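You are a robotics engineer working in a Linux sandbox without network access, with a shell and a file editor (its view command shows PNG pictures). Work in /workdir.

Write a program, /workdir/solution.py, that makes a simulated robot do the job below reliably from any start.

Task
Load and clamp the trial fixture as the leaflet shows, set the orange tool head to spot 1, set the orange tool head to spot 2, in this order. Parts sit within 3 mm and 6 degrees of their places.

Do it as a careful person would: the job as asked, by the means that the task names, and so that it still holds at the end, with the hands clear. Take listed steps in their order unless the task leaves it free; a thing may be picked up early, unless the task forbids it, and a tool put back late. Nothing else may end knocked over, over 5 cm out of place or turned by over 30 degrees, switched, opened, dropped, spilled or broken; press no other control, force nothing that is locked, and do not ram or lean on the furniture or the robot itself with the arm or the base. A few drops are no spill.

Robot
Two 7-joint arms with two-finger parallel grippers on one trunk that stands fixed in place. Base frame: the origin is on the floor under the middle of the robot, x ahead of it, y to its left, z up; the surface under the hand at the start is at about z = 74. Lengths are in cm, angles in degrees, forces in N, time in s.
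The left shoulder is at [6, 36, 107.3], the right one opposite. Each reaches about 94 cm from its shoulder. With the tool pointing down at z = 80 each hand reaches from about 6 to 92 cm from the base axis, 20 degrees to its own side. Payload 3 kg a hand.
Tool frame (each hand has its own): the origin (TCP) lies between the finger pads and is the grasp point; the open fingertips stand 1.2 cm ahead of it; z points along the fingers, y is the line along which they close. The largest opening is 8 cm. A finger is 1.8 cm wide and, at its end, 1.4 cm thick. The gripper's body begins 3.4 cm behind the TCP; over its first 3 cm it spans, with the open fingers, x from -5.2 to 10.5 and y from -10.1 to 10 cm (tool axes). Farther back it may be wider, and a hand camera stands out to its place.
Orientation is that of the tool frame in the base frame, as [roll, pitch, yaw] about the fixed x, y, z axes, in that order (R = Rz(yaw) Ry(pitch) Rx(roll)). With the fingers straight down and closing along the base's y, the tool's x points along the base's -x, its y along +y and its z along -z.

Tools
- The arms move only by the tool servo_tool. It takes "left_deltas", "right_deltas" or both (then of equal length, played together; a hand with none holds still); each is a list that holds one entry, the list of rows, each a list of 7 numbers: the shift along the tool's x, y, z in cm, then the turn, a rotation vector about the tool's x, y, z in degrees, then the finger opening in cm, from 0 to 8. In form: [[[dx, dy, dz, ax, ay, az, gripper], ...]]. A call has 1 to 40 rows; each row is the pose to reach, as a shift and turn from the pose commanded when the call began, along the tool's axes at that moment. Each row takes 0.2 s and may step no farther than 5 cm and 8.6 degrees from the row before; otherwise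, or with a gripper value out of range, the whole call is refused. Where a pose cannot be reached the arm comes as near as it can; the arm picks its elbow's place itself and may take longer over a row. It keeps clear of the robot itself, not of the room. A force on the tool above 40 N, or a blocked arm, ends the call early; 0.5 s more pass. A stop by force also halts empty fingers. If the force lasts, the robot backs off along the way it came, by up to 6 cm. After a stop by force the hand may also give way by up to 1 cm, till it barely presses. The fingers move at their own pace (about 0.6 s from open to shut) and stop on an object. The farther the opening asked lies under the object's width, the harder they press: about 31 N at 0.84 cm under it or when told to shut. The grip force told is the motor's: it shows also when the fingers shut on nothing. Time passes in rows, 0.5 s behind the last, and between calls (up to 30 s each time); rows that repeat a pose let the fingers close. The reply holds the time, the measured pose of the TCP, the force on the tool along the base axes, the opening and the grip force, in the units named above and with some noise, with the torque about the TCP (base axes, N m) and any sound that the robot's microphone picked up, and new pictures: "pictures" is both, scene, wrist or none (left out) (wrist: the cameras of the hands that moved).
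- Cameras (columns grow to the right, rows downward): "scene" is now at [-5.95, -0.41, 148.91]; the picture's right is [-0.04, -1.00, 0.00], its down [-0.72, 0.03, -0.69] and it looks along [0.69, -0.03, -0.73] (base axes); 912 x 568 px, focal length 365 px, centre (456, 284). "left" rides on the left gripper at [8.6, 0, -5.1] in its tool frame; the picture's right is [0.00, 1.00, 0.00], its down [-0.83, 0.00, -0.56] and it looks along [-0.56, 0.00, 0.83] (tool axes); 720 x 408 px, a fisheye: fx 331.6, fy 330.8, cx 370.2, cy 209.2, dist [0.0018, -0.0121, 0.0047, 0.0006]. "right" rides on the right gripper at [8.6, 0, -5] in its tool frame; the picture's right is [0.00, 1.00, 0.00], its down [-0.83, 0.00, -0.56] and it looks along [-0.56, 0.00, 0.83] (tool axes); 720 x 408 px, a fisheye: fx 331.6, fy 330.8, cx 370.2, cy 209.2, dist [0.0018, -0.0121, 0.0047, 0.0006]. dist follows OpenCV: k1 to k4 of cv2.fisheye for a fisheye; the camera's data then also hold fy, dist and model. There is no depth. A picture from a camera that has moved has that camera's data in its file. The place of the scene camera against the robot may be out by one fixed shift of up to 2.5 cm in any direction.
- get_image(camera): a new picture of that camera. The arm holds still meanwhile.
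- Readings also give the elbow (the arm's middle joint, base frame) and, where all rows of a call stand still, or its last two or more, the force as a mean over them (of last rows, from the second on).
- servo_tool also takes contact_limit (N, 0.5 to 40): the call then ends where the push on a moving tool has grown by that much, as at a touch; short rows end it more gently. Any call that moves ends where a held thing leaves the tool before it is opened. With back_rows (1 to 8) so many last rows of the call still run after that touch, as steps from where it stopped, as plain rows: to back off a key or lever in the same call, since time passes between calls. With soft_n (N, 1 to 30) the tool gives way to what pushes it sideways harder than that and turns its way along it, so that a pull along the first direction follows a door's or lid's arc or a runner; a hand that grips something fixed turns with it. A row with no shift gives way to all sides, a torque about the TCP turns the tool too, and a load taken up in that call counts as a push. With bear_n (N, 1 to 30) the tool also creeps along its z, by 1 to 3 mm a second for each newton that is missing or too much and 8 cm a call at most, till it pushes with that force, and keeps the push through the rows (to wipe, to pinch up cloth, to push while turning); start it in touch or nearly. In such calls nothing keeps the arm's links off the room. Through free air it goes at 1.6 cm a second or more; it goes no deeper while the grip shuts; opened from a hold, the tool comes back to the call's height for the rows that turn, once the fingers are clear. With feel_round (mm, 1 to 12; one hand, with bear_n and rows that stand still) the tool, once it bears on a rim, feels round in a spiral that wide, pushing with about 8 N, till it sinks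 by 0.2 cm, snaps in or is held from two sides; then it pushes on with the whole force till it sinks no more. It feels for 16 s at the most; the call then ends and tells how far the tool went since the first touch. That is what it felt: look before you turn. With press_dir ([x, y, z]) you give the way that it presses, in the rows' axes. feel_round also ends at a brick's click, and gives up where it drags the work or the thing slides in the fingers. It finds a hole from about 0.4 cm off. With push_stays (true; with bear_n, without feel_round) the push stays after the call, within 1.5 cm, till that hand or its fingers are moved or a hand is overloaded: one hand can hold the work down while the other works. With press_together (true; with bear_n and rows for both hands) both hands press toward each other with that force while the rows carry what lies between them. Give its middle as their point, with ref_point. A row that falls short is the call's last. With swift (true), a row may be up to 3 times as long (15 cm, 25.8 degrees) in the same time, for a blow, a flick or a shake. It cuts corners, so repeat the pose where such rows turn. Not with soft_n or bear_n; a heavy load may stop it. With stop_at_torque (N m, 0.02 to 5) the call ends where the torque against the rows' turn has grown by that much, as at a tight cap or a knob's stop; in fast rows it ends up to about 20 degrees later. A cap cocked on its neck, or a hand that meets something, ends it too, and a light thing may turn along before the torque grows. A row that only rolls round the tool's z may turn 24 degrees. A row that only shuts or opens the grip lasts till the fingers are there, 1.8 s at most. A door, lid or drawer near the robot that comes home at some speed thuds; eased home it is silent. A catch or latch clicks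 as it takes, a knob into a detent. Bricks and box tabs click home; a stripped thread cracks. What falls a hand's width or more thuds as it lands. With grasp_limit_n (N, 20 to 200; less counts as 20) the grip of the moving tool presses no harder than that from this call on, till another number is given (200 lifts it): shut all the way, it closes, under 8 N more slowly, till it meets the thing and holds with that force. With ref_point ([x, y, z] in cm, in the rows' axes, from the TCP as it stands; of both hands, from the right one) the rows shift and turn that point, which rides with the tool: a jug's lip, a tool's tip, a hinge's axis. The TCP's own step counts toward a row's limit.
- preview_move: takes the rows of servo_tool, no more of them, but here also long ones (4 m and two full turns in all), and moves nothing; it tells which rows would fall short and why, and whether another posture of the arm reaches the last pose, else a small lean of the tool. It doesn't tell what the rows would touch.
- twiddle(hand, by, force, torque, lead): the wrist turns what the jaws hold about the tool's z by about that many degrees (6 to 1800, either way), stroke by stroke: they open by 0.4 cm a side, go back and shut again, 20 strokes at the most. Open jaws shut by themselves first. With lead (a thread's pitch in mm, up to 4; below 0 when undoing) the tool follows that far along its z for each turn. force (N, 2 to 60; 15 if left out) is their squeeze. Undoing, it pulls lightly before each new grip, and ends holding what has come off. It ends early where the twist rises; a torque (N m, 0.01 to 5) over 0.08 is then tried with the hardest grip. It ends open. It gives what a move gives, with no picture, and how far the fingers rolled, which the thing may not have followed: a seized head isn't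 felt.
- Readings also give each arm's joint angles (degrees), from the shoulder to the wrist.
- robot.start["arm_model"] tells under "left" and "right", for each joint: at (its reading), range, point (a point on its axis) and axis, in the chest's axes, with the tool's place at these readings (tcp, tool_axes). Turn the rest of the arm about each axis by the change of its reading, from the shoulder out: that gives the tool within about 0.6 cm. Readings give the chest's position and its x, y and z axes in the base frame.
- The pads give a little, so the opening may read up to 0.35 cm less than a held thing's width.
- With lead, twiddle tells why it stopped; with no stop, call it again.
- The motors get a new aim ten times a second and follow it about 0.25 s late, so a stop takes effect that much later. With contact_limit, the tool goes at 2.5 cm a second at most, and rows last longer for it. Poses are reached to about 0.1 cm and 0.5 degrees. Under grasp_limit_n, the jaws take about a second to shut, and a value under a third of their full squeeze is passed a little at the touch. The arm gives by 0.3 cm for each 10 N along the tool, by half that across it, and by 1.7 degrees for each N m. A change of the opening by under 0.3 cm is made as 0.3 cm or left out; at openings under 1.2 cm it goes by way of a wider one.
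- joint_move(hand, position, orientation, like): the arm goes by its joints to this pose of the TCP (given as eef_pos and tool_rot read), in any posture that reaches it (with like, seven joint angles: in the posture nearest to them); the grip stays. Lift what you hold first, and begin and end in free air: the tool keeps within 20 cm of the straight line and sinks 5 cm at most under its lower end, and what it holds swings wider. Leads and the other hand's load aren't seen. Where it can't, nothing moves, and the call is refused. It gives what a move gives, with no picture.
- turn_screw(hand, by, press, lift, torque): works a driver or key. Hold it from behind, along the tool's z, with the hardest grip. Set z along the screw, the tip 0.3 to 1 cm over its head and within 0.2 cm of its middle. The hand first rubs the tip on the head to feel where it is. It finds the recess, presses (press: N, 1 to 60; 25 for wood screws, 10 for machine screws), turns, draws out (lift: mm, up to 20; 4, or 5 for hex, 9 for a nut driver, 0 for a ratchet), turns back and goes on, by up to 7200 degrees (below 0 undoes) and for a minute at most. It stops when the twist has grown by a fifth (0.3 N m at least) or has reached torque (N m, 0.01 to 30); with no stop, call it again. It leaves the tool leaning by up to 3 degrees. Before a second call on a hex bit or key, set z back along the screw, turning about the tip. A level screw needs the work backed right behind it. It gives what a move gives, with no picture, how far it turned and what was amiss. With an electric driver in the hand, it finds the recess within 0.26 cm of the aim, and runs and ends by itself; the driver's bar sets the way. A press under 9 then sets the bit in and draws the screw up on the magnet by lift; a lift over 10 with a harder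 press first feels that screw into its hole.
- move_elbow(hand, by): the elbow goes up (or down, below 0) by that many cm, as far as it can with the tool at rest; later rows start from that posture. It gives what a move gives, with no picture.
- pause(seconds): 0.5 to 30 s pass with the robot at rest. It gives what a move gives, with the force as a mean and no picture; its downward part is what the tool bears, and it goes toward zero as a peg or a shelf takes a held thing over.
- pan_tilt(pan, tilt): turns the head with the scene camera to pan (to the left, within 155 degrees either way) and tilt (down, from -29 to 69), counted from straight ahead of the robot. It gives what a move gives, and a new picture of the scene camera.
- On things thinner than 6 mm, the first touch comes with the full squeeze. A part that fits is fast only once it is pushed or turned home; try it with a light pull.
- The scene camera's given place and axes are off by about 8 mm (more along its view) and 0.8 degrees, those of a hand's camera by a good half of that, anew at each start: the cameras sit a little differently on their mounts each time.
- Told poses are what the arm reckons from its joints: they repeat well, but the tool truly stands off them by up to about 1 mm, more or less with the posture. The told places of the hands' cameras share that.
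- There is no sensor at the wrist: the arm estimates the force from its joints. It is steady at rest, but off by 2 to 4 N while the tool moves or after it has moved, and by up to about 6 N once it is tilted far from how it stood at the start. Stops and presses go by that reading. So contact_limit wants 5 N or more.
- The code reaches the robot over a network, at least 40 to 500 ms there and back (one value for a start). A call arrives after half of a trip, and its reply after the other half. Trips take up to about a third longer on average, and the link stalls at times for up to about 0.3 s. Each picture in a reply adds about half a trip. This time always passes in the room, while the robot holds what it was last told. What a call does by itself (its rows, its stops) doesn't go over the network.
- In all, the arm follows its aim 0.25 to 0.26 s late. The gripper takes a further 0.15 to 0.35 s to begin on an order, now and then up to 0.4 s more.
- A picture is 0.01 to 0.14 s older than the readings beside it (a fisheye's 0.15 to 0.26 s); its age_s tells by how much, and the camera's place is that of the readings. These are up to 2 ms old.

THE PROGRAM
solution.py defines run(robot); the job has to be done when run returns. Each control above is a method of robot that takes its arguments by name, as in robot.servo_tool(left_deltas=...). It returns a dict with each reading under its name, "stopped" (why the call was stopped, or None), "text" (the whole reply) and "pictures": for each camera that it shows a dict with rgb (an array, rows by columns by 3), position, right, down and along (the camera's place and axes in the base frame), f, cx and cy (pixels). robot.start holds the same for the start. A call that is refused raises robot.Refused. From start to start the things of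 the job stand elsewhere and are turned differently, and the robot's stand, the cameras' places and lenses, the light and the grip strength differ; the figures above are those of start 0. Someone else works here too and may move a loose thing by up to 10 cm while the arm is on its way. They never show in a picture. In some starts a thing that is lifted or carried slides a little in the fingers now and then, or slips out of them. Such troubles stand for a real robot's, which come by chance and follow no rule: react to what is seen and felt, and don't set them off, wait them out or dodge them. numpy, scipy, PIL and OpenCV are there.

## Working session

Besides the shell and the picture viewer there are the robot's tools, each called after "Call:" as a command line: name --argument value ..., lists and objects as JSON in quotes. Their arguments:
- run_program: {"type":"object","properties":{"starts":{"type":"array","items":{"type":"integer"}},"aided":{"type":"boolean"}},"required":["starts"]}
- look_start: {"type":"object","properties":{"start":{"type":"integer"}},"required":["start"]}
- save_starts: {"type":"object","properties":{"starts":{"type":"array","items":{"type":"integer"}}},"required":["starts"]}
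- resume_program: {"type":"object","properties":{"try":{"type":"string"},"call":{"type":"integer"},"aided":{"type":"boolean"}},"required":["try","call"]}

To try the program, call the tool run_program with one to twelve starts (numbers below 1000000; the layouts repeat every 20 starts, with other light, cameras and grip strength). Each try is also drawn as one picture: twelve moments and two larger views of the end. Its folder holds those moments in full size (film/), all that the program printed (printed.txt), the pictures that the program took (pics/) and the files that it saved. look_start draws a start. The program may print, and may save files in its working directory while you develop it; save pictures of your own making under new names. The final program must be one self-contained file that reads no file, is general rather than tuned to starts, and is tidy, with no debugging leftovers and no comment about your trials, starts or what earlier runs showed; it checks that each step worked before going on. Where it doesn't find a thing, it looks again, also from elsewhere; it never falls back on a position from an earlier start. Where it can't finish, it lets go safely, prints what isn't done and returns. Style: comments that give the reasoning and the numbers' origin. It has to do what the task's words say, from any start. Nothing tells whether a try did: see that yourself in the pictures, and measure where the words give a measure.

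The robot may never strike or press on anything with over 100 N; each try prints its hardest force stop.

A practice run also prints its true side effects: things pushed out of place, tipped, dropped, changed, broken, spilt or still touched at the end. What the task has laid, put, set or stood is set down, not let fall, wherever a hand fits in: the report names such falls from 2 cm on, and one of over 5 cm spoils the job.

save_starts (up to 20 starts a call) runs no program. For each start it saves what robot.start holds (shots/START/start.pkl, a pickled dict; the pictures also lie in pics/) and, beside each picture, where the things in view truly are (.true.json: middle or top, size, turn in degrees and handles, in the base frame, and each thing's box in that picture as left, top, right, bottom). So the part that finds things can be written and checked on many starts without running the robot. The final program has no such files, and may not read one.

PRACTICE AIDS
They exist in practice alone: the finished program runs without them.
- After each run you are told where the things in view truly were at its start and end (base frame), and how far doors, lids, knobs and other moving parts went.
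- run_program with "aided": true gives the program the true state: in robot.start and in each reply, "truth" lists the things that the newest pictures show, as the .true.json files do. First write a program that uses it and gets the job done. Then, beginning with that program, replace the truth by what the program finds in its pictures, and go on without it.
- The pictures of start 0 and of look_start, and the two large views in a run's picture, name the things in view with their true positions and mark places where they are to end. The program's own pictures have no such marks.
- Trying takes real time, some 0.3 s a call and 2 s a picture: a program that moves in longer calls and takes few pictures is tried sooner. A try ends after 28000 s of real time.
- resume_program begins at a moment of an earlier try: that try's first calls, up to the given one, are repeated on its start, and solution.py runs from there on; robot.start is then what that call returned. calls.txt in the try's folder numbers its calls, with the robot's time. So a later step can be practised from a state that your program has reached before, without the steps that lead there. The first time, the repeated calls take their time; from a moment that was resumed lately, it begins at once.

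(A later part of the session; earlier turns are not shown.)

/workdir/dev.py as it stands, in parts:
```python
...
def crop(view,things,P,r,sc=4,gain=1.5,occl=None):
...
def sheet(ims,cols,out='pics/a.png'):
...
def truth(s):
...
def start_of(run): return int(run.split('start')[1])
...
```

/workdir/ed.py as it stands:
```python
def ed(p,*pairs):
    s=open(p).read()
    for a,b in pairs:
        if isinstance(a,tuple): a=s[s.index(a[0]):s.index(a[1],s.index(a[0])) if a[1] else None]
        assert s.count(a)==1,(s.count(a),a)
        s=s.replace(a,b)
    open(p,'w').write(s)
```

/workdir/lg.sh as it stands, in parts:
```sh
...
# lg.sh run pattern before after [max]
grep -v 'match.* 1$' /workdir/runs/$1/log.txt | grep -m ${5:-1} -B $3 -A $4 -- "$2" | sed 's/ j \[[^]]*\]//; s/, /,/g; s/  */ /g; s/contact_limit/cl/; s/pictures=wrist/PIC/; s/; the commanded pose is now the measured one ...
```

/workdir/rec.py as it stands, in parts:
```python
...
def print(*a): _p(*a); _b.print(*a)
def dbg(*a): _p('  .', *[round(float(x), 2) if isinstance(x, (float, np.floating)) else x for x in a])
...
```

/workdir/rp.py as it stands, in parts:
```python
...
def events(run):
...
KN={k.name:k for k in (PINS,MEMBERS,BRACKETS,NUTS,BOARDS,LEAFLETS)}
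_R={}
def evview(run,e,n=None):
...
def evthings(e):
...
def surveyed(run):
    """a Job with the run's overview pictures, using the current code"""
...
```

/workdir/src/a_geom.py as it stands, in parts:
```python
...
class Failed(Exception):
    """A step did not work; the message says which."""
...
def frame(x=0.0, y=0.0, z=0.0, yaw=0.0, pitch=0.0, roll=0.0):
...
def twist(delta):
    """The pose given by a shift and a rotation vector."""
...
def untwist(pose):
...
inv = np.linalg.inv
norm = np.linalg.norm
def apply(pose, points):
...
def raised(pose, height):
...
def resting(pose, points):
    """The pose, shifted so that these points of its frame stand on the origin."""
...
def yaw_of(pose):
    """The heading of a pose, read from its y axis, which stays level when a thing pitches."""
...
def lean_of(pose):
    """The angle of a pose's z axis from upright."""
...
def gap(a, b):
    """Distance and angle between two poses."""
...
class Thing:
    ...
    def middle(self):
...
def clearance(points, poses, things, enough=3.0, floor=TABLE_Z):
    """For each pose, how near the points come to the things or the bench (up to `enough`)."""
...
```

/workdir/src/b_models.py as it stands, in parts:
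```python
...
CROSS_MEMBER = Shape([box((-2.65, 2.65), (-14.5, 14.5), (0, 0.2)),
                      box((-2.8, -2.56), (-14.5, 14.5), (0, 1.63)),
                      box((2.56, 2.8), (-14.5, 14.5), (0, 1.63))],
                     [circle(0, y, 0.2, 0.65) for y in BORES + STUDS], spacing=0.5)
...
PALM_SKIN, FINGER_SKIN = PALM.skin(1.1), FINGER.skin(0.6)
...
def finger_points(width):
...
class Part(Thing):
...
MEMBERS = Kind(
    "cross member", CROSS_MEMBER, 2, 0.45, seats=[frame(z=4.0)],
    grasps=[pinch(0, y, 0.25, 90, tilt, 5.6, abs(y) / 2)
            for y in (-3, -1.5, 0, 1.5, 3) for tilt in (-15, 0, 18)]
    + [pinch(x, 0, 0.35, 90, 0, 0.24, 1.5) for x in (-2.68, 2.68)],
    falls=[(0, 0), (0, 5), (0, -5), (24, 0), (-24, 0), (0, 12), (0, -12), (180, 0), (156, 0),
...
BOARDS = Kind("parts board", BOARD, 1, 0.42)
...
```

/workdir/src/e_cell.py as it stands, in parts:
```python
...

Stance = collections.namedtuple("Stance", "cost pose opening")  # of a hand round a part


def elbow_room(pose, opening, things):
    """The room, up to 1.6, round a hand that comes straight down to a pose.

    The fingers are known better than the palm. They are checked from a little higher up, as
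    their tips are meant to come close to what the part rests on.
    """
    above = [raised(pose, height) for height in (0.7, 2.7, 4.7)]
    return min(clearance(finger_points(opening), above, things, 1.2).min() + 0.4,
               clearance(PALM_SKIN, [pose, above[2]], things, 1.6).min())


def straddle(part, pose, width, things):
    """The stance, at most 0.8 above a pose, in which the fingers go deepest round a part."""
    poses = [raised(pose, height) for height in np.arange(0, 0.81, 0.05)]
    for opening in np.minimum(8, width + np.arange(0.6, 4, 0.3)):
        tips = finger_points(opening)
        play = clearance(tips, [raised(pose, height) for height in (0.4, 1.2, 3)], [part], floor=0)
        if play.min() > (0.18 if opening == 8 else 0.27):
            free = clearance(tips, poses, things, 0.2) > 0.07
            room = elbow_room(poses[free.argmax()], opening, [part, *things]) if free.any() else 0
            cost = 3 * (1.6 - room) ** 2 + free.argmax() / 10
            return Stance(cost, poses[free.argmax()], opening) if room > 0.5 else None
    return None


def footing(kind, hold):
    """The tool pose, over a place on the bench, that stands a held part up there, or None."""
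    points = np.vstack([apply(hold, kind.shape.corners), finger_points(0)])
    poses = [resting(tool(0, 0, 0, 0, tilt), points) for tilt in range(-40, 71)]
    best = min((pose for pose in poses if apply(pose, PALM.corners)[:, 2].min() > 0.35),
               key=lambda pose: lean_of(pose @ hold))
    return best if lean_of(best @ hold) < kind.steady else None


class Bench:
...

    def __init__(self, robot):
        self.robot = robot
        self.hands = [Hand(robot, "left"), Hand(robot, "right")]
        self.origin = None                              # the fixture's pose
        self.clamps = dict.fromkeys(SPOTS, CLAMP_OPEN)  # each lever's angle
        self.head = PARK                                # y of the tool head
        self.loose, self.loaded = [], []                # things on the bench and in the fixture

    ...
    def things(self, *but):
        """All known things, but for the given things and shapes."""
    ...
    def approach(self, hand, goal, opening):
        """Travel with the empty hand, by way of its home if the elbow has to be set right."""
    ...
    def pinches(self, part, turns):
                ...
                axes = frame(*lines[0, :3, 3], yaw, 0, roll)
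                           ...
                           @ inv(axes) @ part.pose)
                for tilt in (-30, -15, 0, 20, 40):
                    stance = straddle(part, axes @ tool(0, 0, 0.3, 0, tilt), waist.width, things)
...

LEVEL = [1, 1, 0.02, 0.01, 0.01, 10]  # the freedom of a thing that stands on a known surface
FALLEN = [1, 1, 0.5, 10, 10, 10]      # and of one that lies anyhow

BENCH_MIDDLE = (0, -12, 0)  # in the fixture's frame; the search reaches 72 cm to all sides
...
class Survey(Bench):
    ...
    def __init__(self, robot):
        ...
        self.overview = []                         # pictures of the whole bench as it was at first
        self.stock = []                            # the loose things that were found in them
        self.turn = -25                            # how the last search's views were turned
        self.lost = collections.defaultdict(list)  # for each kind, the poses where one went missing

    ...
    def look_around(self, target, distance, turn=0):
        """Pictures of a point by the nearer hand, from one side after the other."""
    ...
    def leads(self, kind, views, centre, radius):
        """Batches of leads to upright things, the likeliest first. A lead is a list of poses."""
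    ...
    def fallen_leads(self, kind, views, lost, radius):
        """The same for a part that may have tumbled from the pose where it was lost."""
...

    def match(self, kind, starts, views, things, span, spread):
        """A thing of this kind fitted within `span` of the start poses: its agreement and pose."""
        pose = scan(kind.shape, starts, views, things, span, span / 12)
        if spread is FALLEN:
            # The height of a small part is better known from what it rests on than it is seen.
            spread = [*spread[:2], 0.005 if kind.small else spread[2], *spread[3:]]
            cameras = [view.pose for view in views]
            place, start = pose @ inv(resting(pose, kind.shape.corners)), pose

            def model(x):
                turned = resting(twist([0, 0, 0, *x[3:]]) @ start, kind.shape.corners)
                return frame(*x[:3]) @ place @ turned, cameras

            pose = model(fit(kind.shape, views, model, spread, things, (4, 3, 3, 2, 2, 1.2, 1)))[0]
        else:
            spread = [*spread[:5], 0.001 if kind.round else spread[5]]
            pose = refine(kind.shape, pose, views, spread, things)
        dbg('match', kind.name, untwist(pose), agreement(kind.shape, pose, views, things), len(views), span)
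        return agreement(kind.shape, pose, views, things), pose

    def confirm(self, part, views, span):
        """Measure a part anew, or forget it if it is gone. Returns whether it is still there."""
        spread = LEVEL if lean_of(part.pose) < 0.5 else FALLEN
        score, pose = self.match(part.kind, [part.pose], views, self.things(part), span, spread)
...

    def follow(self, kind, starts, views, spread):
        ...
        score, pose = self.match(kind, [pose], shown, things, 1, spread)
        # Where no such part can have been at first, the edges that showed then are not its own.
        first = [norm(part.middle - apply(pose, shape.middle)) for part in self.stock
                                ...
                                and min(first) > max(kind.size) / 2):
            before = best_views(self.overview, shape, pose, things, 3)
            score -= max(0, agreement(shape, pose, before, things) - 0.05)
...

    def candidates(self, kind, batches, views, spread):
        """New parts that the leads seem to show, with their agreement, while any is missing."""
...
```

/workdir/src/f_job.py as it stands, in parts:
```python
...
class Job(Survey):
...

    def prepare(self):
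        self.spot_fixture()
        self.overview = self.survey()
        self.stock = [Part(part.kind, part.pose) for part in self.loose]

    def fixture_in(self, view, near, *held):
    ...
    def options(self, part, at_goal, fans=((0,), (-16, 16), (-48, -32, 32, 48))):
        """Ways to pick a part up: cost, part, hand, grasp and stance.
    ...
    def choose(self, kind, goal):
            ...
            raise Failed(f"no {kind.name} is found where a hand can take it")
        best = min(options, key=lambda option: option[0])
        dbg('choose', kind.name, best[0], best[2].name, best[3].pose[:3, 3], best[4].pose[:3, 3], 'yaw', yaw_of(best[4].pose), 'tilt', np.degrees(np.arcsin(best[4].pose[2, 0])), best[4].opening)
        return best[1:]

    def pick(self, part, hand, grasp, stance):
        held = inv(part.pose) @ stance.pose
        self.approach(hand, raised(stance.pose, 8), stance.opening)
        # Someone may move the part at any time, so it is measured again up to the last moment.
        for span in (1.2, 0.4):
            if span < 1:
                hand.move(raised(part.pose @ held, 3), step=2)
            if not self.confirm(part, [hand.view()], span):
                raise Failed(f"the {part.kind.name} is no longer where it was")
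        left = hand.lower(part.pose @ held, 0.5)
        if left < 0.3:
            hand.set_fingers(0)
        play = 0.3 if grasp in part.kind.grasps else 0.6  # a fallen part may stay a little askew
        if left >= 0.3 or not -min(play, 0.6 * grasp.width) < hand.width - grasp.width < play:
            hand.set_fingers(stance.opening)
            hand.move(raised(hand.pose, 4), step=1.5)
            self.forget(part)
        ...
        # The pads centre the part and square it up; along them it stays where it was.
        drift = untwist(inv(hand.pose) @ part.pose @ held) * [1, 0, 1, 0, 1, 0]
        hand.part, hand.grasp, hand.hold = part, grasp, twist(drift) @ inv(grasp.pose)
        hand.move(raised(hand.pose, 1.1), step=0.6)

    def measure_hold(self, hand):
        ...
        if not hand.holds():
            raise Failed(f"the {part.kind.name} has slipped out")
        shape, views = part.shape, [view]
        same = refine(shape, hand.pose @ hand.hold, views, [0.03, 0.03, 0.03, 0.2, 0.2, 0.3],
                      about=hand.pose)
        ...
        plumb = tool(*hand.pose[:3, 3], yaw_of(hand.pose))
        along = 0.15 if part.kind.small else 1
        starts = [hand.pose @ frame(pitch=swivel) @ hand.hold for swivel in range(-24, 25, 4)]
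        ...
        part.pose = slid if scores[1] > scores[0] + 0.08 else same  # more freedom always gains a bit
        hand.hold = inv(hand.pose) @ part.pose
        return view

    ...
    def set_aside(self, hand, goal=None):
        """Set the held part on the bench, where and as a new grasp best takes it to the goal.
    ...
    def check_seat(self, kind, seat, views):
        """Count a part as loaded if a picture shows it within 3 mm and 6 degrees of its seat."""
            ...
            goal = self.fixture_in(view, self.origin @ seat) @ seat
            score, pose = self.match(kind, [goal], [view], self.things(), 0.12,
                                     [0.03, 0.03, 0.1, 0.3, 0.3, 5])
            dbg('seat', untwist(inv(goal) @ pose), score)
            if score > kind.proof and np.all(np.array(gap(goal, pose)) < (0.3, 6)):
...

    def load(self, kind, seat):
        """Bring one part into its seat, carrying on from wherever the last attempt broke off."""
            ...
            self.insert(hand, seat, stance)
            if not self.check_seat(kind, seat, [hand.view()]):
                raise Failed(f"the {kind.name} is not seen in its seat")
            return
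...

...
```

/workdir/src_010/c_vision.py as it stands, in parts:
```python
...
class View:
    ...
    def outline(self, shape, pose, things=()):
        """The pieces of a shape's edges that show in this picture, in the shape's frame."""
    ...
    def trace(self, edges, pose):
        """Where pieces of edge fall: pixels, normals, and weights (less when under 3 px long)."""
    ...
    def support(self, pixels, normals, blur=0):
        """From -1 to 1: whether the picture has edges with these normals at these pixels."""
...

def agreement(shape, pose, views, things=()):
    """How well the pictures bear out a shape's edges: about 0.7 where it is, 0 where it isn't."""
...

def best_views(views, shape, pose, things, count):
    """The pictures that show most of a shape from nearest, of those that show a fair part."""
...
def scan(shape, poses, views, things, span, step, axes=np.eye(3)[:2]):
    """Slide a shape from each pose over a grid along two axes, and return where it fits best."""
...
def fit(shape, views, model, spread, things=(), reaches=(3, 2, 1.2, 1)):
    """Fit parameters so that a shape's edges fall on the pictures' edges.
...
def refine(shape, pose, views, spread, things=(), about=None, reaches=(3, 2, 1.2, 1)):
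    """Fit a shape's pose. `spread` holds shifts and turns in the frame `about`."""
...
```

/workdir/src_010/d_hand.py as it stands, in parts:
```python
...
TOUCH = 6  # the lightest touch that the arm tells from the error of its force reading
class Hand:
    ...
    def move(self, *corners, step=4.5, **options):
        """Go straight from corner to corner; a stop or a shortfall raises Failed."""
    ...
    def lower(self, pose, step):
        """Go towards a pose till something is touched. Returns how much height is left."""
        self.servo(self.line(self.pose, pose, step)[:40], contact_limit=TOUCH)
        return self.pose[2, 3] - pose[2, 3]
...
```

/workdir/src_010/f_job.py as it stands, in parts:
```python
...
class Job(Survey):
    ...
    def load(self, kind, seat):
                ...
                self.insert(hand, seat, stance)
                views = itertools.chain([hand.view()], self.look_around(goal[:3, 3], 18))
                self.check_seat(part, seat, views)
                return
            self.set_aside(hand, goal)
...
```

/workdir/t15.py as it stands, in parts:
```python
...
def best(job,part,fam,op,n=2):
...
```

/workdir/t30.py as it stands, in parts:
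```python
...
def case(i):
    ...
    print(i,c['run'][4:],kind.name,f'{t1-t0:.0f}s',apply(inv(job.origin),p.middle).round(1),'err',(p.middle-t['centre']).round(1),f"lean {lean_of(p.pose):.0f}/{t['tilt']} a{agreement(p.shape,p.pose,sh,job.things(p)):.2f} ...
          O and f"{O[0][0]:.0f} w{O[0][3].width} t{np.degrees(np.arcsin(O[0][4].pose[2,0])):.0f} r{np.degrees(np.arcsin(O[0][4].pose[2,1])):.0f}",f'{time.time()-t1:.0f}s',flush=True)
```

```bash
cd /workdir && grep -v 'match.* 1$' runs/014_start98/log.txt | awk '/DROP locating/{f=1} /choose cross/{f=0} f' | grep -v 'w 7.9\|w 8.0' | sed 's/ j \[[^]]*\]//; s/, /,/g; s/  */ /g; s/contact_limit/cl/; s/pictures=wrist/PIC/; s/; the commanded pose is now the measured one//; s/the force on the tool changed by as much.*/TOUCH/; s/stopped in row/row/; s/ ([a-z]* hand)://' | grep -v PIC | cut -c1-150 | head -90
```

```text
 . DROP locating pin 5
load locating pin 1: the left arm stopped short: TEST DROP
 # 48 153.9 l [40.08,56.09,106.03] [179.9,0.2,179.7] w 0.0 f [1.7,-0.1,0.1] 
 . match cross member [ 59.94 -19.44 73.98 -0. 0. 87.06] 0.76 2 0.6
 . match locating pin [ 55.92 -13.32 73.98 -0. -0. 0. ] 0.64 2 0.6
 . found locating pin [ 55.18 -13.57 79.76] -0.0 0.0 0.24
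 . found locating pin [55.28 -2.64 80.06] -0.0 0.0 0.24
 . match cross member [ 59.94 -19.42 73.97 -0. 0. 87.15] 0.78 3 0.6
 . match locating pin [ 55.9 -13.32 73.99 -0. -0. 0. ] 0.65 3 0.6
 . found locating pin [54.3 8.7 80.06] 0.0 0.0 0.2
 . found locating pin [44.51 -9.64 74.88] -107.35 99.28 0.3
 . found locating pin [44.54 -9.64 74.87] -104.18 99.18 0.42
 . choose locating pin 0.93 right [0. 0. 3.6] [ 55.9 -13.32 77.59] yaw 45.0 tilt -0.0 2.55
 # 65 231.5 r [55.95,-13.43,85.5] [179.8,-0.2,-134.8] w 2.55 f [-1.0,-0.1,-0.1] 
 . match locating pin [ 55.92 -13.34 73.99 -0. -0. 0. ] 0.58 1 1.2
 # 67 234.8 r [55.9,-13.32,80.56] [-179.9,0.0,-135.1] w 2.55 f [0.4,0.0,0.3] 
 . match locating pin [ 55.92 -13.35 74. -0. -0. 0. ] 0.61 1 0.4
 # 69 238.4 r [55.91,-13.3,77.64] [-179.8,0.0,-135.1] w 2.55 f [-0.8,0.1,0.9] cl=6 
 # 70 240.3 r [55.91,-13.29,77.65] [-179.8,0.0,-135.1] w 1.08 f [-0.9,0.1,0.9] 
 # 71 242.0 r [55.91,-13.31,78.69] [-179.8,0.0,-135.2] w 1.08 f [-0.5,0.0,-1.4] 
 # 72 247.6 r [56.99,19.68,83.62] [179.9,0.2,-89.9] w 1.08 f [-0.3,-1.0,1.0] 
 . hold same [-0.02 -0. -0.01 0.39 -0.1 0. ] 0.49 slid [-0.14 -0.01 0.07 0.36 3.28 -0.01] 0.5
 . aim [57.06 19.67 79.46] 0.18 0.45
 # 74 251.0 r [57.08,19.57,81.94] [179.3,-0.3,-89.9] w 1.08 f [-1.7,0.1,0.0] 
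 # 75 254.3 r [57.06,19.71,79.44] [179.7,-0.1,-90.3] w 1.08 f [0.2,-2.5,2.1] cl=6 
 . left 0.08 [-0. 0.04 -0.02]
 # 76 255.9 r [57.04,19.76,79.53] [179.7,-0.1,-90.3] w 2.59 f [0.9,0.1,0.2] 
 # 77 258.2 r [57.02,19.7,85.36] [179.8,0.0,-90.3] w 2.59 f [0.3,-1.3,0.9] 
 . match locating pin [57.03 19.63 75.83 -0.03 0.17 -0.08] 0.53 1 0.12
 . seat [-0.02 -0.02 -0.01 -0.02 0.19 0. ] 0.53
 . choose locating pin 202.82 right [-0.29 -0.08 0.45] [45.03 -8.09 75.44] yaw 73.0 tilt 0.0 1.56
 # 79 266.3 r [45.01,-8.05,83.37] [180.0,0.1,-106.9] w 1.61 f [1.3,0.3,-0.4] 
 . match locating pin [ 45.05 -7.67 75.1 70.24 91.6 -96.38] 0.47 1 1.2
 # 81 269.5 r [44.98,-8.12,78.37] [168.9,-3.1,-103.1] w 1.61 f [-0.1,-0.3,1.4] 
 . match locating pin [ 45.15 -7.66 75.19 78.14 86.94 -91.25] 0.58 1 0.4
 # 83 273.4 r [45.03,-8.16,75.42] [175.6,-0.6,-106.2] w 1.61 f [-0.4,-2.0,1.4] cl=6 row 7 TOUCH
 # 84 275.3 r [45.03,-8.16,75.43] [175.6,-0.6,-106.2] w 0.88 f [-0.5,-1.9,1.4] 
 # 85 277.0 r [45.03,-8.12,76.48] [175.6,-0.6,-106.2] w 0.88 f [-1.0,-0.6,0.9] 
 . aside 105.12 [ 46.5 -38.5 75.44] 73.75 98.66 41
 # 86 311.9 r [46.55,-38.5,78.5] [175.5,-0.5,-106.2] w 0.88 f [-1.9,-0.8,1.8] 
 # 87 313.6 r [46.46,-38.56,76.38] [175.6,-0.5,-106.2] w 0.88 f [0.0,0.2,1.6] 
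 # 88 316.0 r [46.53,-38.5,75.43] [175.7,-1.0,-106.2] w 0.88 f [0.1,-1.1,3.0] cl=6 
 # 89 317.5 r [46.52,-38.49,75.52] [175.7,-1.0,-106.2] w 2.34 f [0.2,-0.9,1.2] 
 # 90 319.8 r [46.5,-38.46,81.36] [175.7,-1.0,-106.2] w 2.34 f [-0.1,0.2,1.0] 
 . match parts board [ 61. -34.03 74.03 0. -0. 22.14] 0.72 2 0.6
 . match weld nut [ 54.27 -33.52 76.59 0. 0. 24.04] 0.65 2 0.6
 . match weld nut [ 59.82 -31.25 76.62 0. -0. 57.73] 0.66 2 0.6
 . match weld nut [ 56.52 -39.08 76.59 0. 0. 37.52] 0.59 2 0.6
 . match weld nut [ 62.06 -36.82 76.62 0. -0. 73.61] 0.63 2 0.6
 . found locating pin [ 58.59 -31.29 78.78] 0.0 0.0 0.22
 . found locating pin [ 54.33 -39.4 78.78] 0.0 0.0 0.2
 . found locating pin [ 34.27 -39. 76.15] -0.0 0.0 0.19
 . match parts board [ 61.02 -34.03 74.03 0. -0. 22.17] 0.73 3 0.6
 . match weld nut [ 54.3 -33.52 76.56 0. -0. 22.89] 0.68 3 0.6
 . match weld nut [ 59.84 -31.25 76.59 0. -0. 59. ] 0.63 3 0.6
 . match weld nut [ 56.57 -39.1 76.55 0. 0. 37.84] 0.65 3 0.6
 . match weld nut [ 62.11 -36.84 76.59 0. -0. 73.12] 0.66 3 0.6
 . found locating pin [ 45.92 -39.9 74.87] -104.49 99.18 0.34
 . found locating pin [ 45.9 -39.98 74.89] -102.51 101.79 0.48
 . choose locating pin 104.5 right [-0.99 -0.27 3.54] [ 45.48 -41.49 75.61] yaw 74.0 tilt -30.0 2.35
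 # 104 377.7 r [45.49,-41.51,83.63] [-179.9,30.4,-105.9] w 2.34 f [0.7,-0.7,2.1] 
 . match locating pin [ 46.54 -37.89 75.24 82.53 80. -84.1 ] 0.59 1 1.2
 # 106 381.0 r [45.48,-41.38,78.61] [-178.5,27.9,-106.0] w 2.34 f [0.0,0.9,0.3] 
 . match locating pin [ 46.49 -37.92 75.27 87.54 72.64 -78.12] 0.6 1 0.4
 # 108 384.9 r [45.3,-41.43,75.93] [-169.2,28.5,-102.7] w 2.34 f [0.3,-0.3,1.7] cl=6 row 8 TOUCH
 # 109 386.4 r [45.32,-41.42,75.93] [-169.1,28.5,-102.7] w 2.34 f [0.3,-0.3,1.9] 
 # 110 388.3 r [45.33,-41.41,79.94] [-169.1,28.5,-102.7] w 2.34 f [0.2,-0.2,0.2] 
load locating pin 2: the locating pin did not come between the fingers as it should
 . match parts board [ 61.02 -34.06 74.03 0. -0. 22.2 ] 0.69 2 0.6
 . match weld nut [ 54.31 -33.57 76.56 0. -0. 21.7 ] 0.71 2 0.6
 . match weld nut [ 59.88 -31.32 76.58 0. -0. 56.45] 0.66 2 0.6
 . match weld nut [ 56.58 -39.13 76.54 0. 0. 38.58] 0.69 2 0.6
 . match weld nut [ 62.12 -36.87 76.58 0. -0. 73.35] 0.67 2 0.6
 . match parts board [ 61.01 -34.05 74.03 0. -0. 22.19] 0.71 3 0.6
 . match weld nut [ 54.31 -33.56 76.56 0. -0. 22.16] 0.65 3 0.6
 . match weld nut [ 59.85 -31.3 76.58 0. -0. 55.99] 0.63 3 0.6
 . match weld nut [ 56.57 -39.12 76.55 0. 0. 38.97] 0.66 3 0.6
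 . match weld nut [ 62.1 -36.86 76.58 0. -0. 72.72] 0.68 3 0.6
 . found locating pin [ 45.92 -39.9 74.88] -106.41 97.92 0.33
 . found locating pin [ 45.92 -39.98 74.87] -104.76 100.34 0.47
 . choose locating pin 104.91 right [-0.98 -0. 3.57] [ 45.5 -41.5 75.58] yaw 75.0 tilt -30.0 2.35
 # 126 450.9 r [45.46,-41.55,83.59] [179.9,29.9,-105.2] w 2.38 f [-1.0,-0.9,0.0] 
 . match locating pin [ 46.54 -37.9 75.22 85.22 74.53 -80.5 ] 0.57 1 1.2
 # 128 454.1 r [45.59,-41.43,78.53] [175.5,29.4,-107.0] w 2.38 f [-1.1,-0.5,1.6] 
 . match locating pin [ 46.48 -38.01 75.26 88.48 70.19 -76.54] 0.61 1 0.4
 # 130 457.8 r [45.41,-41.48,75.64] [-178.6,30.0,-104.8] w 2.38 f [-0.6,-1.5,0.7] cl=6 
 # 131 459.7 r [45.41,-41.49,75.64] [-178.6,30.0,-104.8] w 1.05 f [-0.7,-1.6,0.6] 
 # 132 461.4 r [45.44,-41.49,76.69] [-178.6,30.0,-104.8] w 1.05 f [-0.1,-1.5,-0.3] 
 . aside 1.4 [40.3 -1.36 77.57] 150.0 2.47 1
 # 133 463.9 r [45.41,-41.52,83.68] [-178.5,29.9,-104.9] w 0.0 f [-1.3,0.0,1.0] row 6 the held thing left the tool 
```

```bash
cd /workdir && cat > ev.sh <<'EOF'
#!/bin/sh
# ev.sh run from to : terse events
awk "/$2/{f=1} /$3/{if(f)exit} f" /workdir/runs/$1/log.txt | grep -v 'match\|pictures=\|\. aim\|found.* 0\.[12][0-9]*$' | awk '/^   #/{w=$0; sub(/.* w /,"",w); w+=0; if($0!~/stopped|thud|feel/ && !(w<lw-0.4 && $0!~/ w 0.0 / && z==substr($0,index($0,"["),5))){lw=w; z=substr($0,index($0,"["),5); next} lw=w} {print}' | sed 's/ j \[[^]]*\]//; s/, /,/g; s/  */ /g; s/contact_limit=6//; s/; the commanded pose is now the measured one//; s/the force on the tool changed by as much.*/TOUCH/; s/stopped in row/row/; s/ ([a-z]* hand)://; s/locating //; s/weld //; s/seat bracket/bracket/g; s/(the readings.*//; s/hold same \[[^]]*\]/hold/' | cut -c1-140
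EOF
chmod +x ev.sh; ./ev.sh 014_start98 '# 133 ' 'choose cross'; grep -A1 'match weld nut.* 0.12$' runs/014_start98/log.txt | grep seat | awk '{print $NF}' | tr '\n' ' '
```

```text
 # 133 463.9 r [45.41,-41.52,83.68] [-178.5,29.9,-104.9] w 0.0 f [-1.3,0.0,1.0] row 6 the held thing left the tool 
load pin 2: the right arm stopped short: row 6 the held thing left the tool
 . found pin [ 45.84 -40.26 74.87] -106.47 99.56 0.47
 . choose pin 104.4 right [-0.99 -0. 3.58] [ 45.39 -41.77 75.61] yaw 74.0 tilt -30.0 2.35
 # 159 555.2 r [45.52,-41.71,75.86] [170.9,31.6,-109.6] w 2.34 f [1.2,-0.5,0.1]  row 8 TOUCH
load pin 2: the locating pin did not come between the fingers as it should
 . found pin [ 45.85 -40.19 74.88] -106.99 98.27 0.34
 . found pin [ 45.82 -40.25 74.87] -106.82 99.73 0.49
 . choose pin 104.44 right [-0.99 -0. 3.58] [ 45.36 -41.76 75.6 ] yaw 73.0 tilt -30.0 2.35
 # 179 624.1 r [45.24,-41.87,75.66] [-175.0,30.9,-105.1] w 2.31 f [-0.6,-1.2,2.2]  row 8 TOUCH
 . aside 1.4 [40.29 -1.35 77.59] 150.0 1.64 1
 # 184 641.8 r [40.28,-1.37,77.65] [179.5,-68.1,-29.7] w 1.05 f [1.3,0.2,2.1]  row 9 TOUCH
 . found pin [41.1 -1.85 76.14] 0.0 0.0 0.53
 . choose pin 0.96 left [0.3 0. 3.84] [40.95 -2.11 77.83] yaw -120.0 tilt 20.0 2.55
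 # 200 694.6 l [40.93,-1.87,77.88] [-179.9,-20.1,60.2] w 1.08 f [0.8,1.2,-1.9] 
 . hold 0.47 slid [-0.15 -0.01 0.14 -0.23 0.23 -0.1 ] 0.49
 . left 0.07 [ 0.03 -0.01 -0.03]
 . seat [-0.02 0.06 0.02 0.08 0.1 -0. ] 0.57
0.42 0.73 0.38 0.7 0.51 0.41 0.67 
```

```bash
cd /workdir && cat > te.py <<'EOF'
from ed import ed
ed('src/c_vision.py',
(('def agreement(','def best_views'),'''def agreement(shape, pose, views, things=(), crosswise=False):
    """How well the pictures bear out a shape's edges: about 0.7 where it is, 0 where it isn't.

    With `crosswise`, edges that run along the shape's y axis are left out.
    """
    total, count = 0.0, 8.0  # the start value keeps a glimpse of a few edges from counting much
    for view in views:
        edges = view.outline(shape, pose, things)
        if crosswise:
            edges = edges[abs(edges[:, 4]) < 0.9 * norm(edges[:, 3:], axis=1)]
        if len(edges):
            pixels, normals, weights = view.trace(edges, pose)
            total += view.support(pixels[None], normals)[0] @ weights
            count += weights.sum()
    return total / count


'''))
EOF
python te.py; cat > t35.py <<'EOF'
from rp import *
import rp
for run in sorted(glob.glob('runs/009*')):
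    run=run[5:]; rp._R.clear(); out=[]
    for e in events(run):
        if e.get('kind')=='cross member':
            v=evview(run,e); th=evthings(e); p=e['pose']
            if e['what']!='match': th=[]
            f=max(agreement(CROSS_MEMBER,p@frame(y=y),[v],th,True) for y in np.arange(-10,10,.1) if abs(y)>.6)
            out.append(f"{e['up'][:4]} {agreement(CROSS_MEMBER,p,[v],th):.2f}/{agreement(CROSS_MEMBER,p,[v],th,True):.2f}/{f:.2f}")
    job=surveyed(run); t=truth(start_of(run)); job.loose=[Part(BOARDS,p) for p in t['board']]; th=job.things(); p=t['cross'][0]
    V=best_views(job.overview,CROSS_MEMBER,p,th,4); p=refine(CROSS_MEMBER,p,V,LEVEL,th)
    print(run[-2:],f'survey {agreement(CROSS_MEMBER,p,V,th):.2f}/{agreement(CROSS_MEMBER,p,V,th,True):.2f}',*out,flush=True)
EOF
OMP_NUM_THREADS=1 python t35.py
```

```text
43 survey 0.81/0.76 pick 0.78/0.78/0.33 pick 0.82/0.78/0.42 inse 0.84/0.69/0.35 chec 0.82/0.58/0.20
44 survey 0.80/0.79 pick 0.75/0.75/0.29 pick 0.79/0.78/0.40 inse 0.75/0.75/0.41 chec 0.76/0.59/0.23
46 survey 0.72/0.68 pick 0.78/0.73/0.31 pick 0.76/0.77/0.32 inse 0.79/0.69/0.33 chec 0.74/0.52/0.17
49 survey 0.65/0.65 pick 0.70/0.70/0.26 pick 0.72/0.75/0.38 inse 0.67/0.64/0.36 chec 0.69/0.52/0.14
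50 survey 0.78/0.74 pick 0.76/0.69/0.30 pick 0.72/0.66/0.47 inse 0.78/0.67/0.35 chec 0.81/0.55/0.16
51 survey 0.66/0.72 pick 0.65/0.60/0.25 pick 0.72/0.65/0.26 inse 0.67/0.48/0.26 chec 0.70/0.50/0.27
52 survey 0.79/0.74 pick 0.77/0.75/0.26 pick 0.79/0.78/0.38 inse 0.80/0.74/0.39 chec 0.79/0.55/0.17
53 survey 0.67/0.63 pick 0.72/0.62/0.28 pick 0.68/0.66/0.26 inse 0.65/0.45/0.26 chec 0.71/0.43/0.24
54 survey 0.77/0.75 pick 0.71/0.75/0.27 pick 0.75/0.73/0.36 inse 0.30/0.18/0.37 inse 0.77/0.76/0.41 chec 0.81/0.59/0.21
55 survey 0.80/0.78 pick 0.74/0.72/0.27 pick 0.77/0.76/0.32 inse 0.82/0.79/0.49 chec 0.80/0.58/0.23
56 survey 0.80/0.74 pick 0.73/0.79/0.26 pick 0.77/0.78/0.35 inse 0.79/0.70/0.43 chec 0.80/0.58/0.19
59 survey 0.77/0.71 pick 0.76/0.77/0.28 pick 0.77/0.74/0.36 inse 0.78/0.69/0.41 chec 0.79/0.56/0.18
```

```bash
cd /workdir && cat > te.py <<'EOF'
from ed import ed
ed('src/e_cell.py',
(('''        # Where no such part can have been at first''','            before = best'),'''        if spread is FALLEN:  # edges that were there before it fell are not its own
'''),
('''        self.stock = []                            # the loose things that were found in them
''',''),
(('    above = [raised(pose, height) for height in (0.7','def straddle'),'''    tips = [raised(pose, height) for height in (0.7, 2.7, 4.7, HOVER)]
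    palm = [raised(pose, height) for height in (0, HOVER / 2, HOVER)]
    return min(clearance(finger_points(opening), tips, things, 1.2).min() + 0.4,
               clearance(PALM_SKIN, palm, things, 1.6).min())


'''),
('''# of a hand round a part
''','''# of a hand round a part
HOVER = 8  # the height above a stance from which the hand comes straight down
'''),
(('    def match(','    def confirm('),'''    def match(self, kind, starts, views, things, span, spread):
        """A thing of this kind fitted within `span` of the start poses: its agreement and pose."""
        shape, fallen, spread = kind.shape, spread is FALLEN, np.array(spread, float)
        start = scan(shape, starts, views, things, span, span / 12)
        if kind.round:
            spread[5] = 0.001
        if fallen:
            if kind.small:  # its height is better known from what it rests on than it is seen
                spread[2] = 0.005
            place, cameras = start @ inv(resting(start, shape.corners)), [v.pose for v in views]

            def model(x):
                turned = resting(start @ twist([0, 0, 0, *x[3:]]), shape.corners)
                return frame(*x[:3]) @ place @ turned, cameras

            pose = model(fit(shape, views, model, spread, things, (4, 3, 3, 2, 2, 1.2, 1)))[0]
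        else:
            pose = refine(shape, start, views, spread, things)
        dbg('match', kind.name, untwist(pose), agreement(shape, pose, views, things, kind is MEMBERS), len(views), span)
        # The cross member's long edges fit as well on any rail, or when it is shifted lengthwise.
        return agreement(shape, pose, views, things, crosswise=kind is MEMBERS), pose

'''),
)
ed('src/f_job.py',
('''        self.stock = [Part(part.kind, part.pose) for part in self.loose]
''',''),
('''    def prepare(self):
''','''    def __init__(self, robot):
        super().__init__(robot)
        self.tried = []  # the stances taken so far: after a setback, another is preferred

    def prepare(self):
'''),
('''        best = min(options, key=lambda option: option[0])
''','''        best = min(options, key=lambda option: option[0] + 3 * sum(
            np.all(np.array(gap(option[-1].pose, pose)) < (0.5, 8)) for pose in self.tried))
        self.tried.append(best[-1].pose)
'''),
(('    def pick(','        if left < 0.3:'),'''    def pick(self, part, hand, grasp, stance):
        seen = Part(part.kind, part.pose)
        self.approach(hand, raised(stance.pose, HOVER), stance.opening)

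        def aim(span):
            if not self.confirm(part, [hand.view()], span):
                raise Failed(f"the {part.kind.name} is no longer where it was")
            turn = untwist(part.pose @ inv(seen.pose))[5]
            return frame(*part.middle[:2], yaw=turn) @ frame(*-seen.middle[:2]) @ stance.pose

        # Someone may move the part at any time, so it is measured again up to the last moment.
        hand.move(raised(aim(1.2), 3), step=2)
        pose = aim(0.4)
        left = hand.lower(pose, 0.5)
'''),
('untwist(inv(hand.pose) @ part.pose @ held)','untwist(inv(hand.pose) @ pose)'),
('''        hand.hold = inv(hand.pose) @ part.pose
''','''        if agreement(shape, part.pose, views, crosswise=kind is MEMBERS) < 0.6 * kind.proof:
            self.set_aside(hand)
            raise Failed(f"the {kind.name} is not made out between the fingers")
        hand.hold = inv(hand.pose) @ part.pose
'''),
('''            raise Failed(f"the {part.kind.name} has slipped out")
        shape, views = part.shape, [view]
''','''            raise Failed(f"the {part.kind.name} has slipped out")
        kind, shape, views = part.kind, part.shape, [view]
'''),
('along = 0.15 if part.kind.small else 1','along = 0.15 if kind.small else 1'),
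('''            score, pose = self.match(kind, [goal], [view], self.things(), 0.12,
                                     [0.03, 0.03, 0.1, 0.3, 0.3, 5])
''','''            _, pose = self.match(kind, [goal], [view], self.things(), 0.12, SEATED)
            score = agreement(kind.shape, pose, [view], self.things())
'''),
('''            if not self.check_seat(kind, seat, [hand.view()]):
''','''            views = itertools.chain([hand.view()], self.look_around(goal[:3, 3], 18))
            if not self.check_seat(kind, seat, views):
'''),
)
ed('src/e_cell.py',('''# and of one that lies anyhow
''','''# of one that lies anyhow
SEATED = [0.03, 0.03, 0.1, 0.3, 0.3, 5]  # and of one in its seat
'''),('10]  # the freedom','10]     # the freedom'),('10]      # of one that lies','10]         # of one that lies'))
EOF
python te.py; export OMP_NUM_THREADS=1; (timeout 560 python t30.py $(seq 0 2 39) > o1 2>&1 & timeout 560 python t30.py $(seq 1 2 39) > o2 2>&1; wait); cat o1 o2 | sort -n | sed 's/start//; s/locating //; s/weld //; s/seat //; s/cross //; s/  */ /g' | cut -c1-130
```

```text
0 61 pin NOT FOUND 58
1 61 pin NOT FOUND 51
2 61 member 55s [5.1 0.2 4. ] err [-0.1 0. 1.4] lean 15/179 a0.61 8 103 w0.24 t0 r10 4s
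3 63 pin 26s [-12. -5. 0.9] err [ 0.1 0.1 -0. ] lean 99/101 a0.38 0 [] 7s
4 63 pin NOT FOUND 44
5 63 member 116s [4.3 0.3 3.9] err [0. 0.1 0. ] lean 24/25 a0.78 14 104 w0.24 t-0 r-10 2s
6 65 pin NOT FOUND 89
7 65 pin NOT FOUND 50
8 65 member 2s [ -3.6 -21.7 0.8] err [0. 0. 0.] lean 0/0 a0.75 34 102 w0.24 t0 r-0 0s
9 65 bracket 40s [0.1 6.4 6.2] err [-0.1 0. 0. ] lean 0/0 a0.70 22 101 w0.23 t35 r0 2s
10 67 pin 32s [ 5.4 21.3 2.5] err [ 0.1 -0.1 -0. ] lean 97/101 a0.32 0 [] 20s
11 67 pin 23s [-1.6 -1.1 4.8] err [ 0. 0.2 -0.1] lean 80/101 a0.41 29 103 w1.15 t-15 r0 3s
12 67 member 55s [5.6 4.7 2.4] err [ 0.1 -0.1 0. ] lean 0/0 a0.78 0 [] 14s
13 68 pin NOT FOUND 55
14 68 pin 17s [-14.9 -8.9 0.8] err [-0.1 -0.1 -0. ] lean 97/101 a0.37 3 206 w4.3 t20 r0 1s
15 68 member 58s [ 5.4 -9.5 2.9] err [-0. -0. -0.1] lean 3/2 a0.69 0 [] 14s
16 70 pin 29s [ 1.4 19.9 2.5] err [ 0. -0. -0.] lean 101/101 a0.39 8 207 w1.76 t-30 r0 28s
17 70 pin 20s [ 8.6 -27.8 0.9] err [ 0. -0.1 0. ] lean 103/101 a0.42 50 203 w0.96 t-15 r0 1s
18 70 member 62s [6.3 0.1 4.7] err [-0.6 0.1 1.3] lean 25/158 a0.49 31 103 w0.24 t-14 r20 2s
19 76 pin 29s [-4. -9. 2.5] err [-0. 0.1 -0. ] lean 93/101 a0.35 0 [] 17s
21 76 member 1s [ -0.4 -25.3 0.8] err [ 0.1 -0.1 -0. ] lean 0/0 a0.62 34 100 w5.6 t-0 r-0 0s
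23 76 bracket 2s [-13.3 26.2 2. ] err [ 0. -0. -0.] lean 0/0 a0.78 140 101 w0.23 t-0 r-0 2s
25 76 bracket 2s [-18.8 7.5 2. ] err [ 0.1 -0. -0. ] lean 0/0 a0.77 64 101 w0.23 t18 r-0 2s
27 76 nut 1s [-17.1 0.9 0.5] err [ 0. -0.1 -0. ] lean 0/0 a0.73 2 102 w1.9 t-0 r-0 0s
29 76 nut 1s [-17. -16.8 0.5] err [-0. -0.1 -0. ] lean 0/0 a0.67 2 100 w1.9 t-0 r-0 0s
31 76 nut 1s [-17. -17. 0.5] err [ 0.1 -0.1 -0. ] lean 0/0 a0.67 2 100 w1.9 t-0 r-0 0s
```

```bash
cd /workdir && cat > t36.py <<'EOF'
from t30 import *
ims=[]
for i in map(int,sys.argv[2:]):
    c,job,V=case(i); kind=KN[c['kind']]; lost=frame(*c['centre'],c['yaw']); job.missing=lambda k:1
    known=[p.middle for p in job.loose+job.loaded if p.kind is kind]
    T=[x for x in c['truth'] if kind.name in x['name'] and all(norm(x['centre']-m)>1 for m in known)]
    t=min(T,key=lambda x:norm((x['centre']-lost[:3,3])[:2]))
    cs=list(itertools.islice(job.candidates(kind,job.fallen_leads(kind,V,lost,12),V,FALLEN),3))
    print(i,apply(inv(job.origin),t['centre']).round(1),t['tilt'],'from lost',(t['centre']-lost[:3,3])[:2].round(),[(round(s,2),round(norm(p.middle-t['centre']),1)) for s,p in cs],flush=True)
    ims+=[crop(v,[],t['centre'],40,2,1.4) for v in V]
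sheet(ims,9,sys.argv[1])
EOF
export OMP_NUM_THREADS=1; (python t36.py pics/b1.png 0 1 4 > o1 2>&1 & python t36.py pics/b2.png 6 7 13 > o2 2>&1; wait); cat o1 o2 | sed 's/np.float64//g'; python mont.py pics/a.png 1 1 0 pics/b1.png pics/b2.png
```

```text
0 [ 6.7 12.2  2.4] 101 from lost [ 7. -1.] [((0.28), (0.2)), ((0.21), (2.3)), ((0.25), (16.9))]
1 [ -0.9 -18.    2.1] 90 from lost [ -1. -14.] [((0.27), (1.4)), ((0.22), (8.0)), ((0.23), (10.7))]
4 [  8.8 -18.8   0.9] 101 from lost [-0. -8.] [((0.26), (1.2)), ((0.25), (16.0)), ((0.19), (19.3))]
6 [ 5.7 14.   2.5] 101 from lost [6. 1.] [((0.26), (0.2)), ((0.19), (22.1)), ((0.21), (22.0))]
7 [ 5.6 -5.3  2.5] 101 from lost [5. 2.] [((0.28), (0.2)), ((0.25), (17.2)), ((0.18), (7.9))]
13 [-14.8  -8.8   0.8] 101 from lost [ 3. -3.] [((0.24), (0.0)), ((0.24), (0.0)), ((0.19), (9.6))]
```

View /workdir/pics/a.png

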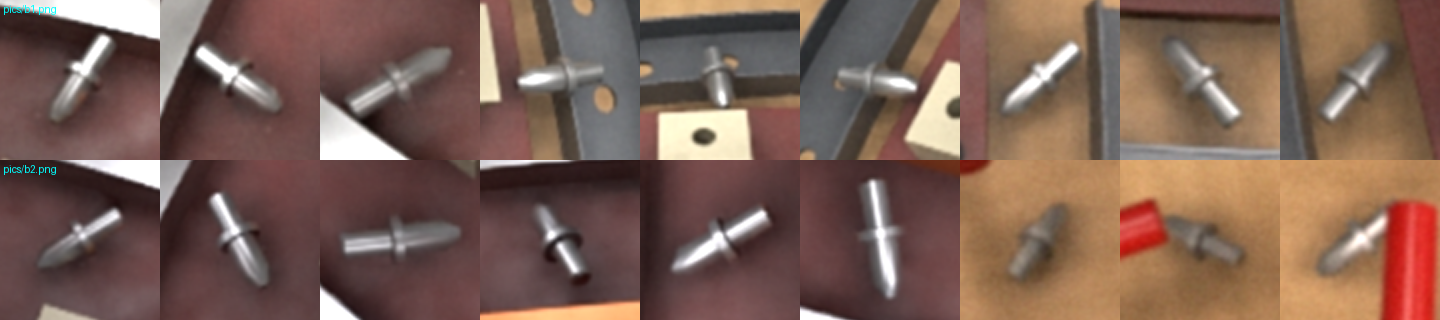

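```bash
cd /workdir && cat > te.py <<'EOF'
from ed import ed
ed('src/e_cell.py',
(('Stance = collections','def footing('),'''UP = np.array([0.0, 0.0, 1.0])

# A hand round a part, and the direction from which it comes and in which it leaves.
Stance = collections.namedtuple("Stance", "cost pose opening way", defaults=[UP])


def backed(pose, way, distance):
    """A pose on the way out of a stance: lifted just clear, and then this far along `way`."""
    return frame(*way * distance) @ raised(pose, 1.1)


def elbow_room(pose, opening, things, way=UP):
    """The room, up to 1.6, round a hand on the last 8 cm of its way to a pose.

    The fingers are known better than the palm. They are checked from a little higher up, as
    their tips are meant to come close to what the part rests on.
    """
    path = [backed(pose, way, distance) for distance in (0, 3.5, 7, 1.7)]
    return min(clearance(PALM_SKIN, [pose, *path[:3]], things, 1.6).min(),
               clearance(finger_points(opening), [raised(pose, 0.7), *path], things, 1.2).min()
               + 0.4)


def straddle(part, pose, width, things):
    """The stance, at most 0.8 above a pose, in which the fingers go deepest round a part."""
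    poses = [raised(pose, height) for height in np.arange(0, 0.81, 0.05)]
    if clearance(PALM_SKIN, poses[::16], things, 0.6).max() < 0.5:
        return None
    for opening in np.minimum(8, width + np.arange(0.6, 4, 0.3)):
        tips = finger_points(opening)
        play = clearance(tips, [raised(pose, height) for height in (0.4, 1.2, 3)], [part], floor=0)
        if play.min() > (0.18 if opening == 8 else 0.27):
            break
    else:
        return None
    free = clearance(tips, poses, things, 0.2) > 0.07
    pose = poses[free.argmax()]
    for way in (UP, -pose[:3, 2]) if free.any() else ():  # the second reaches under an overhang
        room = elbow_room(pose, opening, [part, *things], way)
        drawn = [backed(part.pose, way, distance) for distance in (0, 2, 4, 7)]
        if room > 0.5 and (way is UP or clearance(part.kind.skin, drawn, things).min() > 0):
            cost = 3 * (1.6 - room) ** 2 + free.argmax() / 10 + (way is not UP)
            return Stance(cost, pose, opening, way)
    return None


'''),
('for tilt in (-30, -15, 0, 20, 40):','for tilt in (-30, -15, 0, 20, 40, 60):'),
)
ed('src/f_job.py',
('raised(stance.pose, HOVER)','backed(stance.pose, stance.way, 7)'),
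('raised(aim(1.2), 3)','backed(aim(1.2), stance.way, 2)'),
('''        left = hand.lower(pose, 0.5)
        if left < 0.3:''','''        left = hand.lower(pose, 0.5)
        if left < 0.3:'''),
('hand.move(raised(hand.pose, 4), step=1.5)','hand.move(backed(pose, stance.way, 2), backed(pose, stance.way, 7), step=1.5)'),
('''        hand.move(raised(hand.pose, 1.1), step=0.6)
''','''        hand.move(backed(hand.pose, UP, 0), step=0.6)
        if stance.way is not UP:
            hand.move(backed(pose, stance.way, 7), step=1)
'''),
)
ed('t30.py',("O and f\"{O[0][0]:.0f} w","O and f\"{O[0][0]:.0f} {'' if O[0][4].way is UP else 'AX'} w"))
EOF
python te.py; cat > t37.py <<'EOF'
from t30 import *
# options for the top candidate near the truth (cached)
for i in map(int,sys.argv[1:]):
    c,job,V=case(i); kind=KN[c['kind']]; job.missing=lambda k:1; f=f'/tmp/case{i}.npy'
    known=[p.middle for p in job.loose+job.loaded if p.kind is kind]
    t=min([x for x in c['truth'] if kind.name in x['name'] and all(norm(x['centre']-m)>1 for m in known)],key=lambda x:norm((x['centre']-np.array(c['centre']))[:2]))
    if not os.path.exists(f):
        lost=frame(*t['centre'],c['yaw'])
        cs=list(itertools.islice(job.candidates(kind,[sum(job.fallen_leads(kind,V,lost,0),[])],V,FALLEN),1))+list(itertools.islice(job.candidates(kind,job.leads(kind,V,lost[:3,3],0),V,LEVEL),1))
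        np.save(f,max(cs,key=lambda c:c[0])[1].pose)
    p=Part(kind,np.load(f)); t1=time.time(); O=sorted(job.options(p,{}),key=lambda o:o[0])
    print(i,kind.name[-3:],apply(inv(job.origin),p.middle).round(1),f"err {norm(p.middle-t['centre']):.1f} lean {lean_of(p.pose):.0f}/{t['tilt']} yaw {yaw_of(p.pose):.0f}",len(O),
          O and f"{O[0][0]:.0f} {'' if O[0][4].way is UP else 'AX'} w{O[0][3].width} t{np.degrees(np.arcsin(O[0][4].pose[2,0])):.0f} r{np.degrees(np.arcsin(O[0][4].pose[2,1])):.0f}",f'{time.time()-t1:.0f}s',flush=True)
EOF
export OMP_NUM_THREADS=1; (timeout 570 python t37.py 0 1 3 4 6 7 10 11 13 14 > o1 2>&1 & timeout 570 python t37.py 16 17 19 20 24 26 32 33 35 38 > o2 2>&1; wait); cat o1 o2 | sed 's/  */ /g' | cut -c1-150
```

```text
0 pin [ 6.6 12. 2.5] err 0.2 lean 102/101 yaw 160 3 203 w1.76 t0 r0 1s
1 pin [ -1.3 -18.6 0.9] err 1.4 lean 77/90 yaw 171 0 [] 5s
3 pin [-12. -5. 0.9] err 0.1 lean 99/101 yaw -179 1 208 AX w1.15 t40 r0 0s
4 pin [ 8.7 -19.1 1. ] err 0.3 lean 105/101 yaw 133 4 205 w0.96 t-14 r20 1s
6 pin [ 5.6 13.9 2.5] err 0.2 lean 102/101 yaw 140 1 206 w1.76 t20 r10 2s
7 pin [ 5.8 -5.4 2.5] err 0.2 lean 93/101 yaw 18 7 204 w1.76 t20 r0 1s
10 pin [ 5.4 21.3 2.5] err 0.1 lean 97/101 yaw -122 0 [] 5s
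11 pin [ 5.4 21.3 2.5] err 0.1 lean 98/101 yaw -121 0 [] 4s
13 pin [-14.8 -8.9 0.8] err 0.1 lean 98/101 yaw -48 4 206 AX w0.96 t39 r-10 1s
Traceback (most recent call last):
 File "/workdir/t37.py", line 10, in <module>
 np.save(f,max(cs,key=lambda c:c[0])[1].pose)
 ~~~^^^^^^^^^^^^^^^^^^^^^^
ValueError: max() iterable argument is empty
16 pin [ 1.4 19.9 2.5] err 0.0 lean 101/101 yaw -96 1 209 AX w1.76 t-15 r10 2s
17 pin [ 8.6 -27.8 0.9] err 0.1 lean 103/101 yaw 129 50 203 w0.96 t-15 r0 1s
19 pin [-4.1 -9. 2.5] err 0.2 lean 92/101 yaw 90 0 [] 4s
20 pin [ -3.9 -10.4 2.5] err 1.3 lean 102/101 yaw -13 2 209 w0.96 t39 r10 4s
24 ket [0.9 6.7 7. ] err 0.1 lean 28/28 yaw 0 24 104 w0.23 t0 r-10 1s
26 ket [0.7 6.6 7.7] err 0.7 lean 23/20 yaw -1 45 104 w0.23 t-15 r-10 2s
32 nut [ -6.5 -14. 2.6] err 0.0 lean 34/36 yaw 169 24 104 w2.1 t0 r-20 1s
33 nut [ -0.5 -11. 4.7] err 0.1 lean 2/0 yaw 129 0 [] 16s
35 nut [ 0.3 -6.7 4.7] err 0.1 lean 0/0 yaw 14 0 [] 13s
38 pin [ -4.2 -19.2 1. ] err 0.0 lean 102/101 yaw -163 29 105 w1.15 t-30 r0 1s
```

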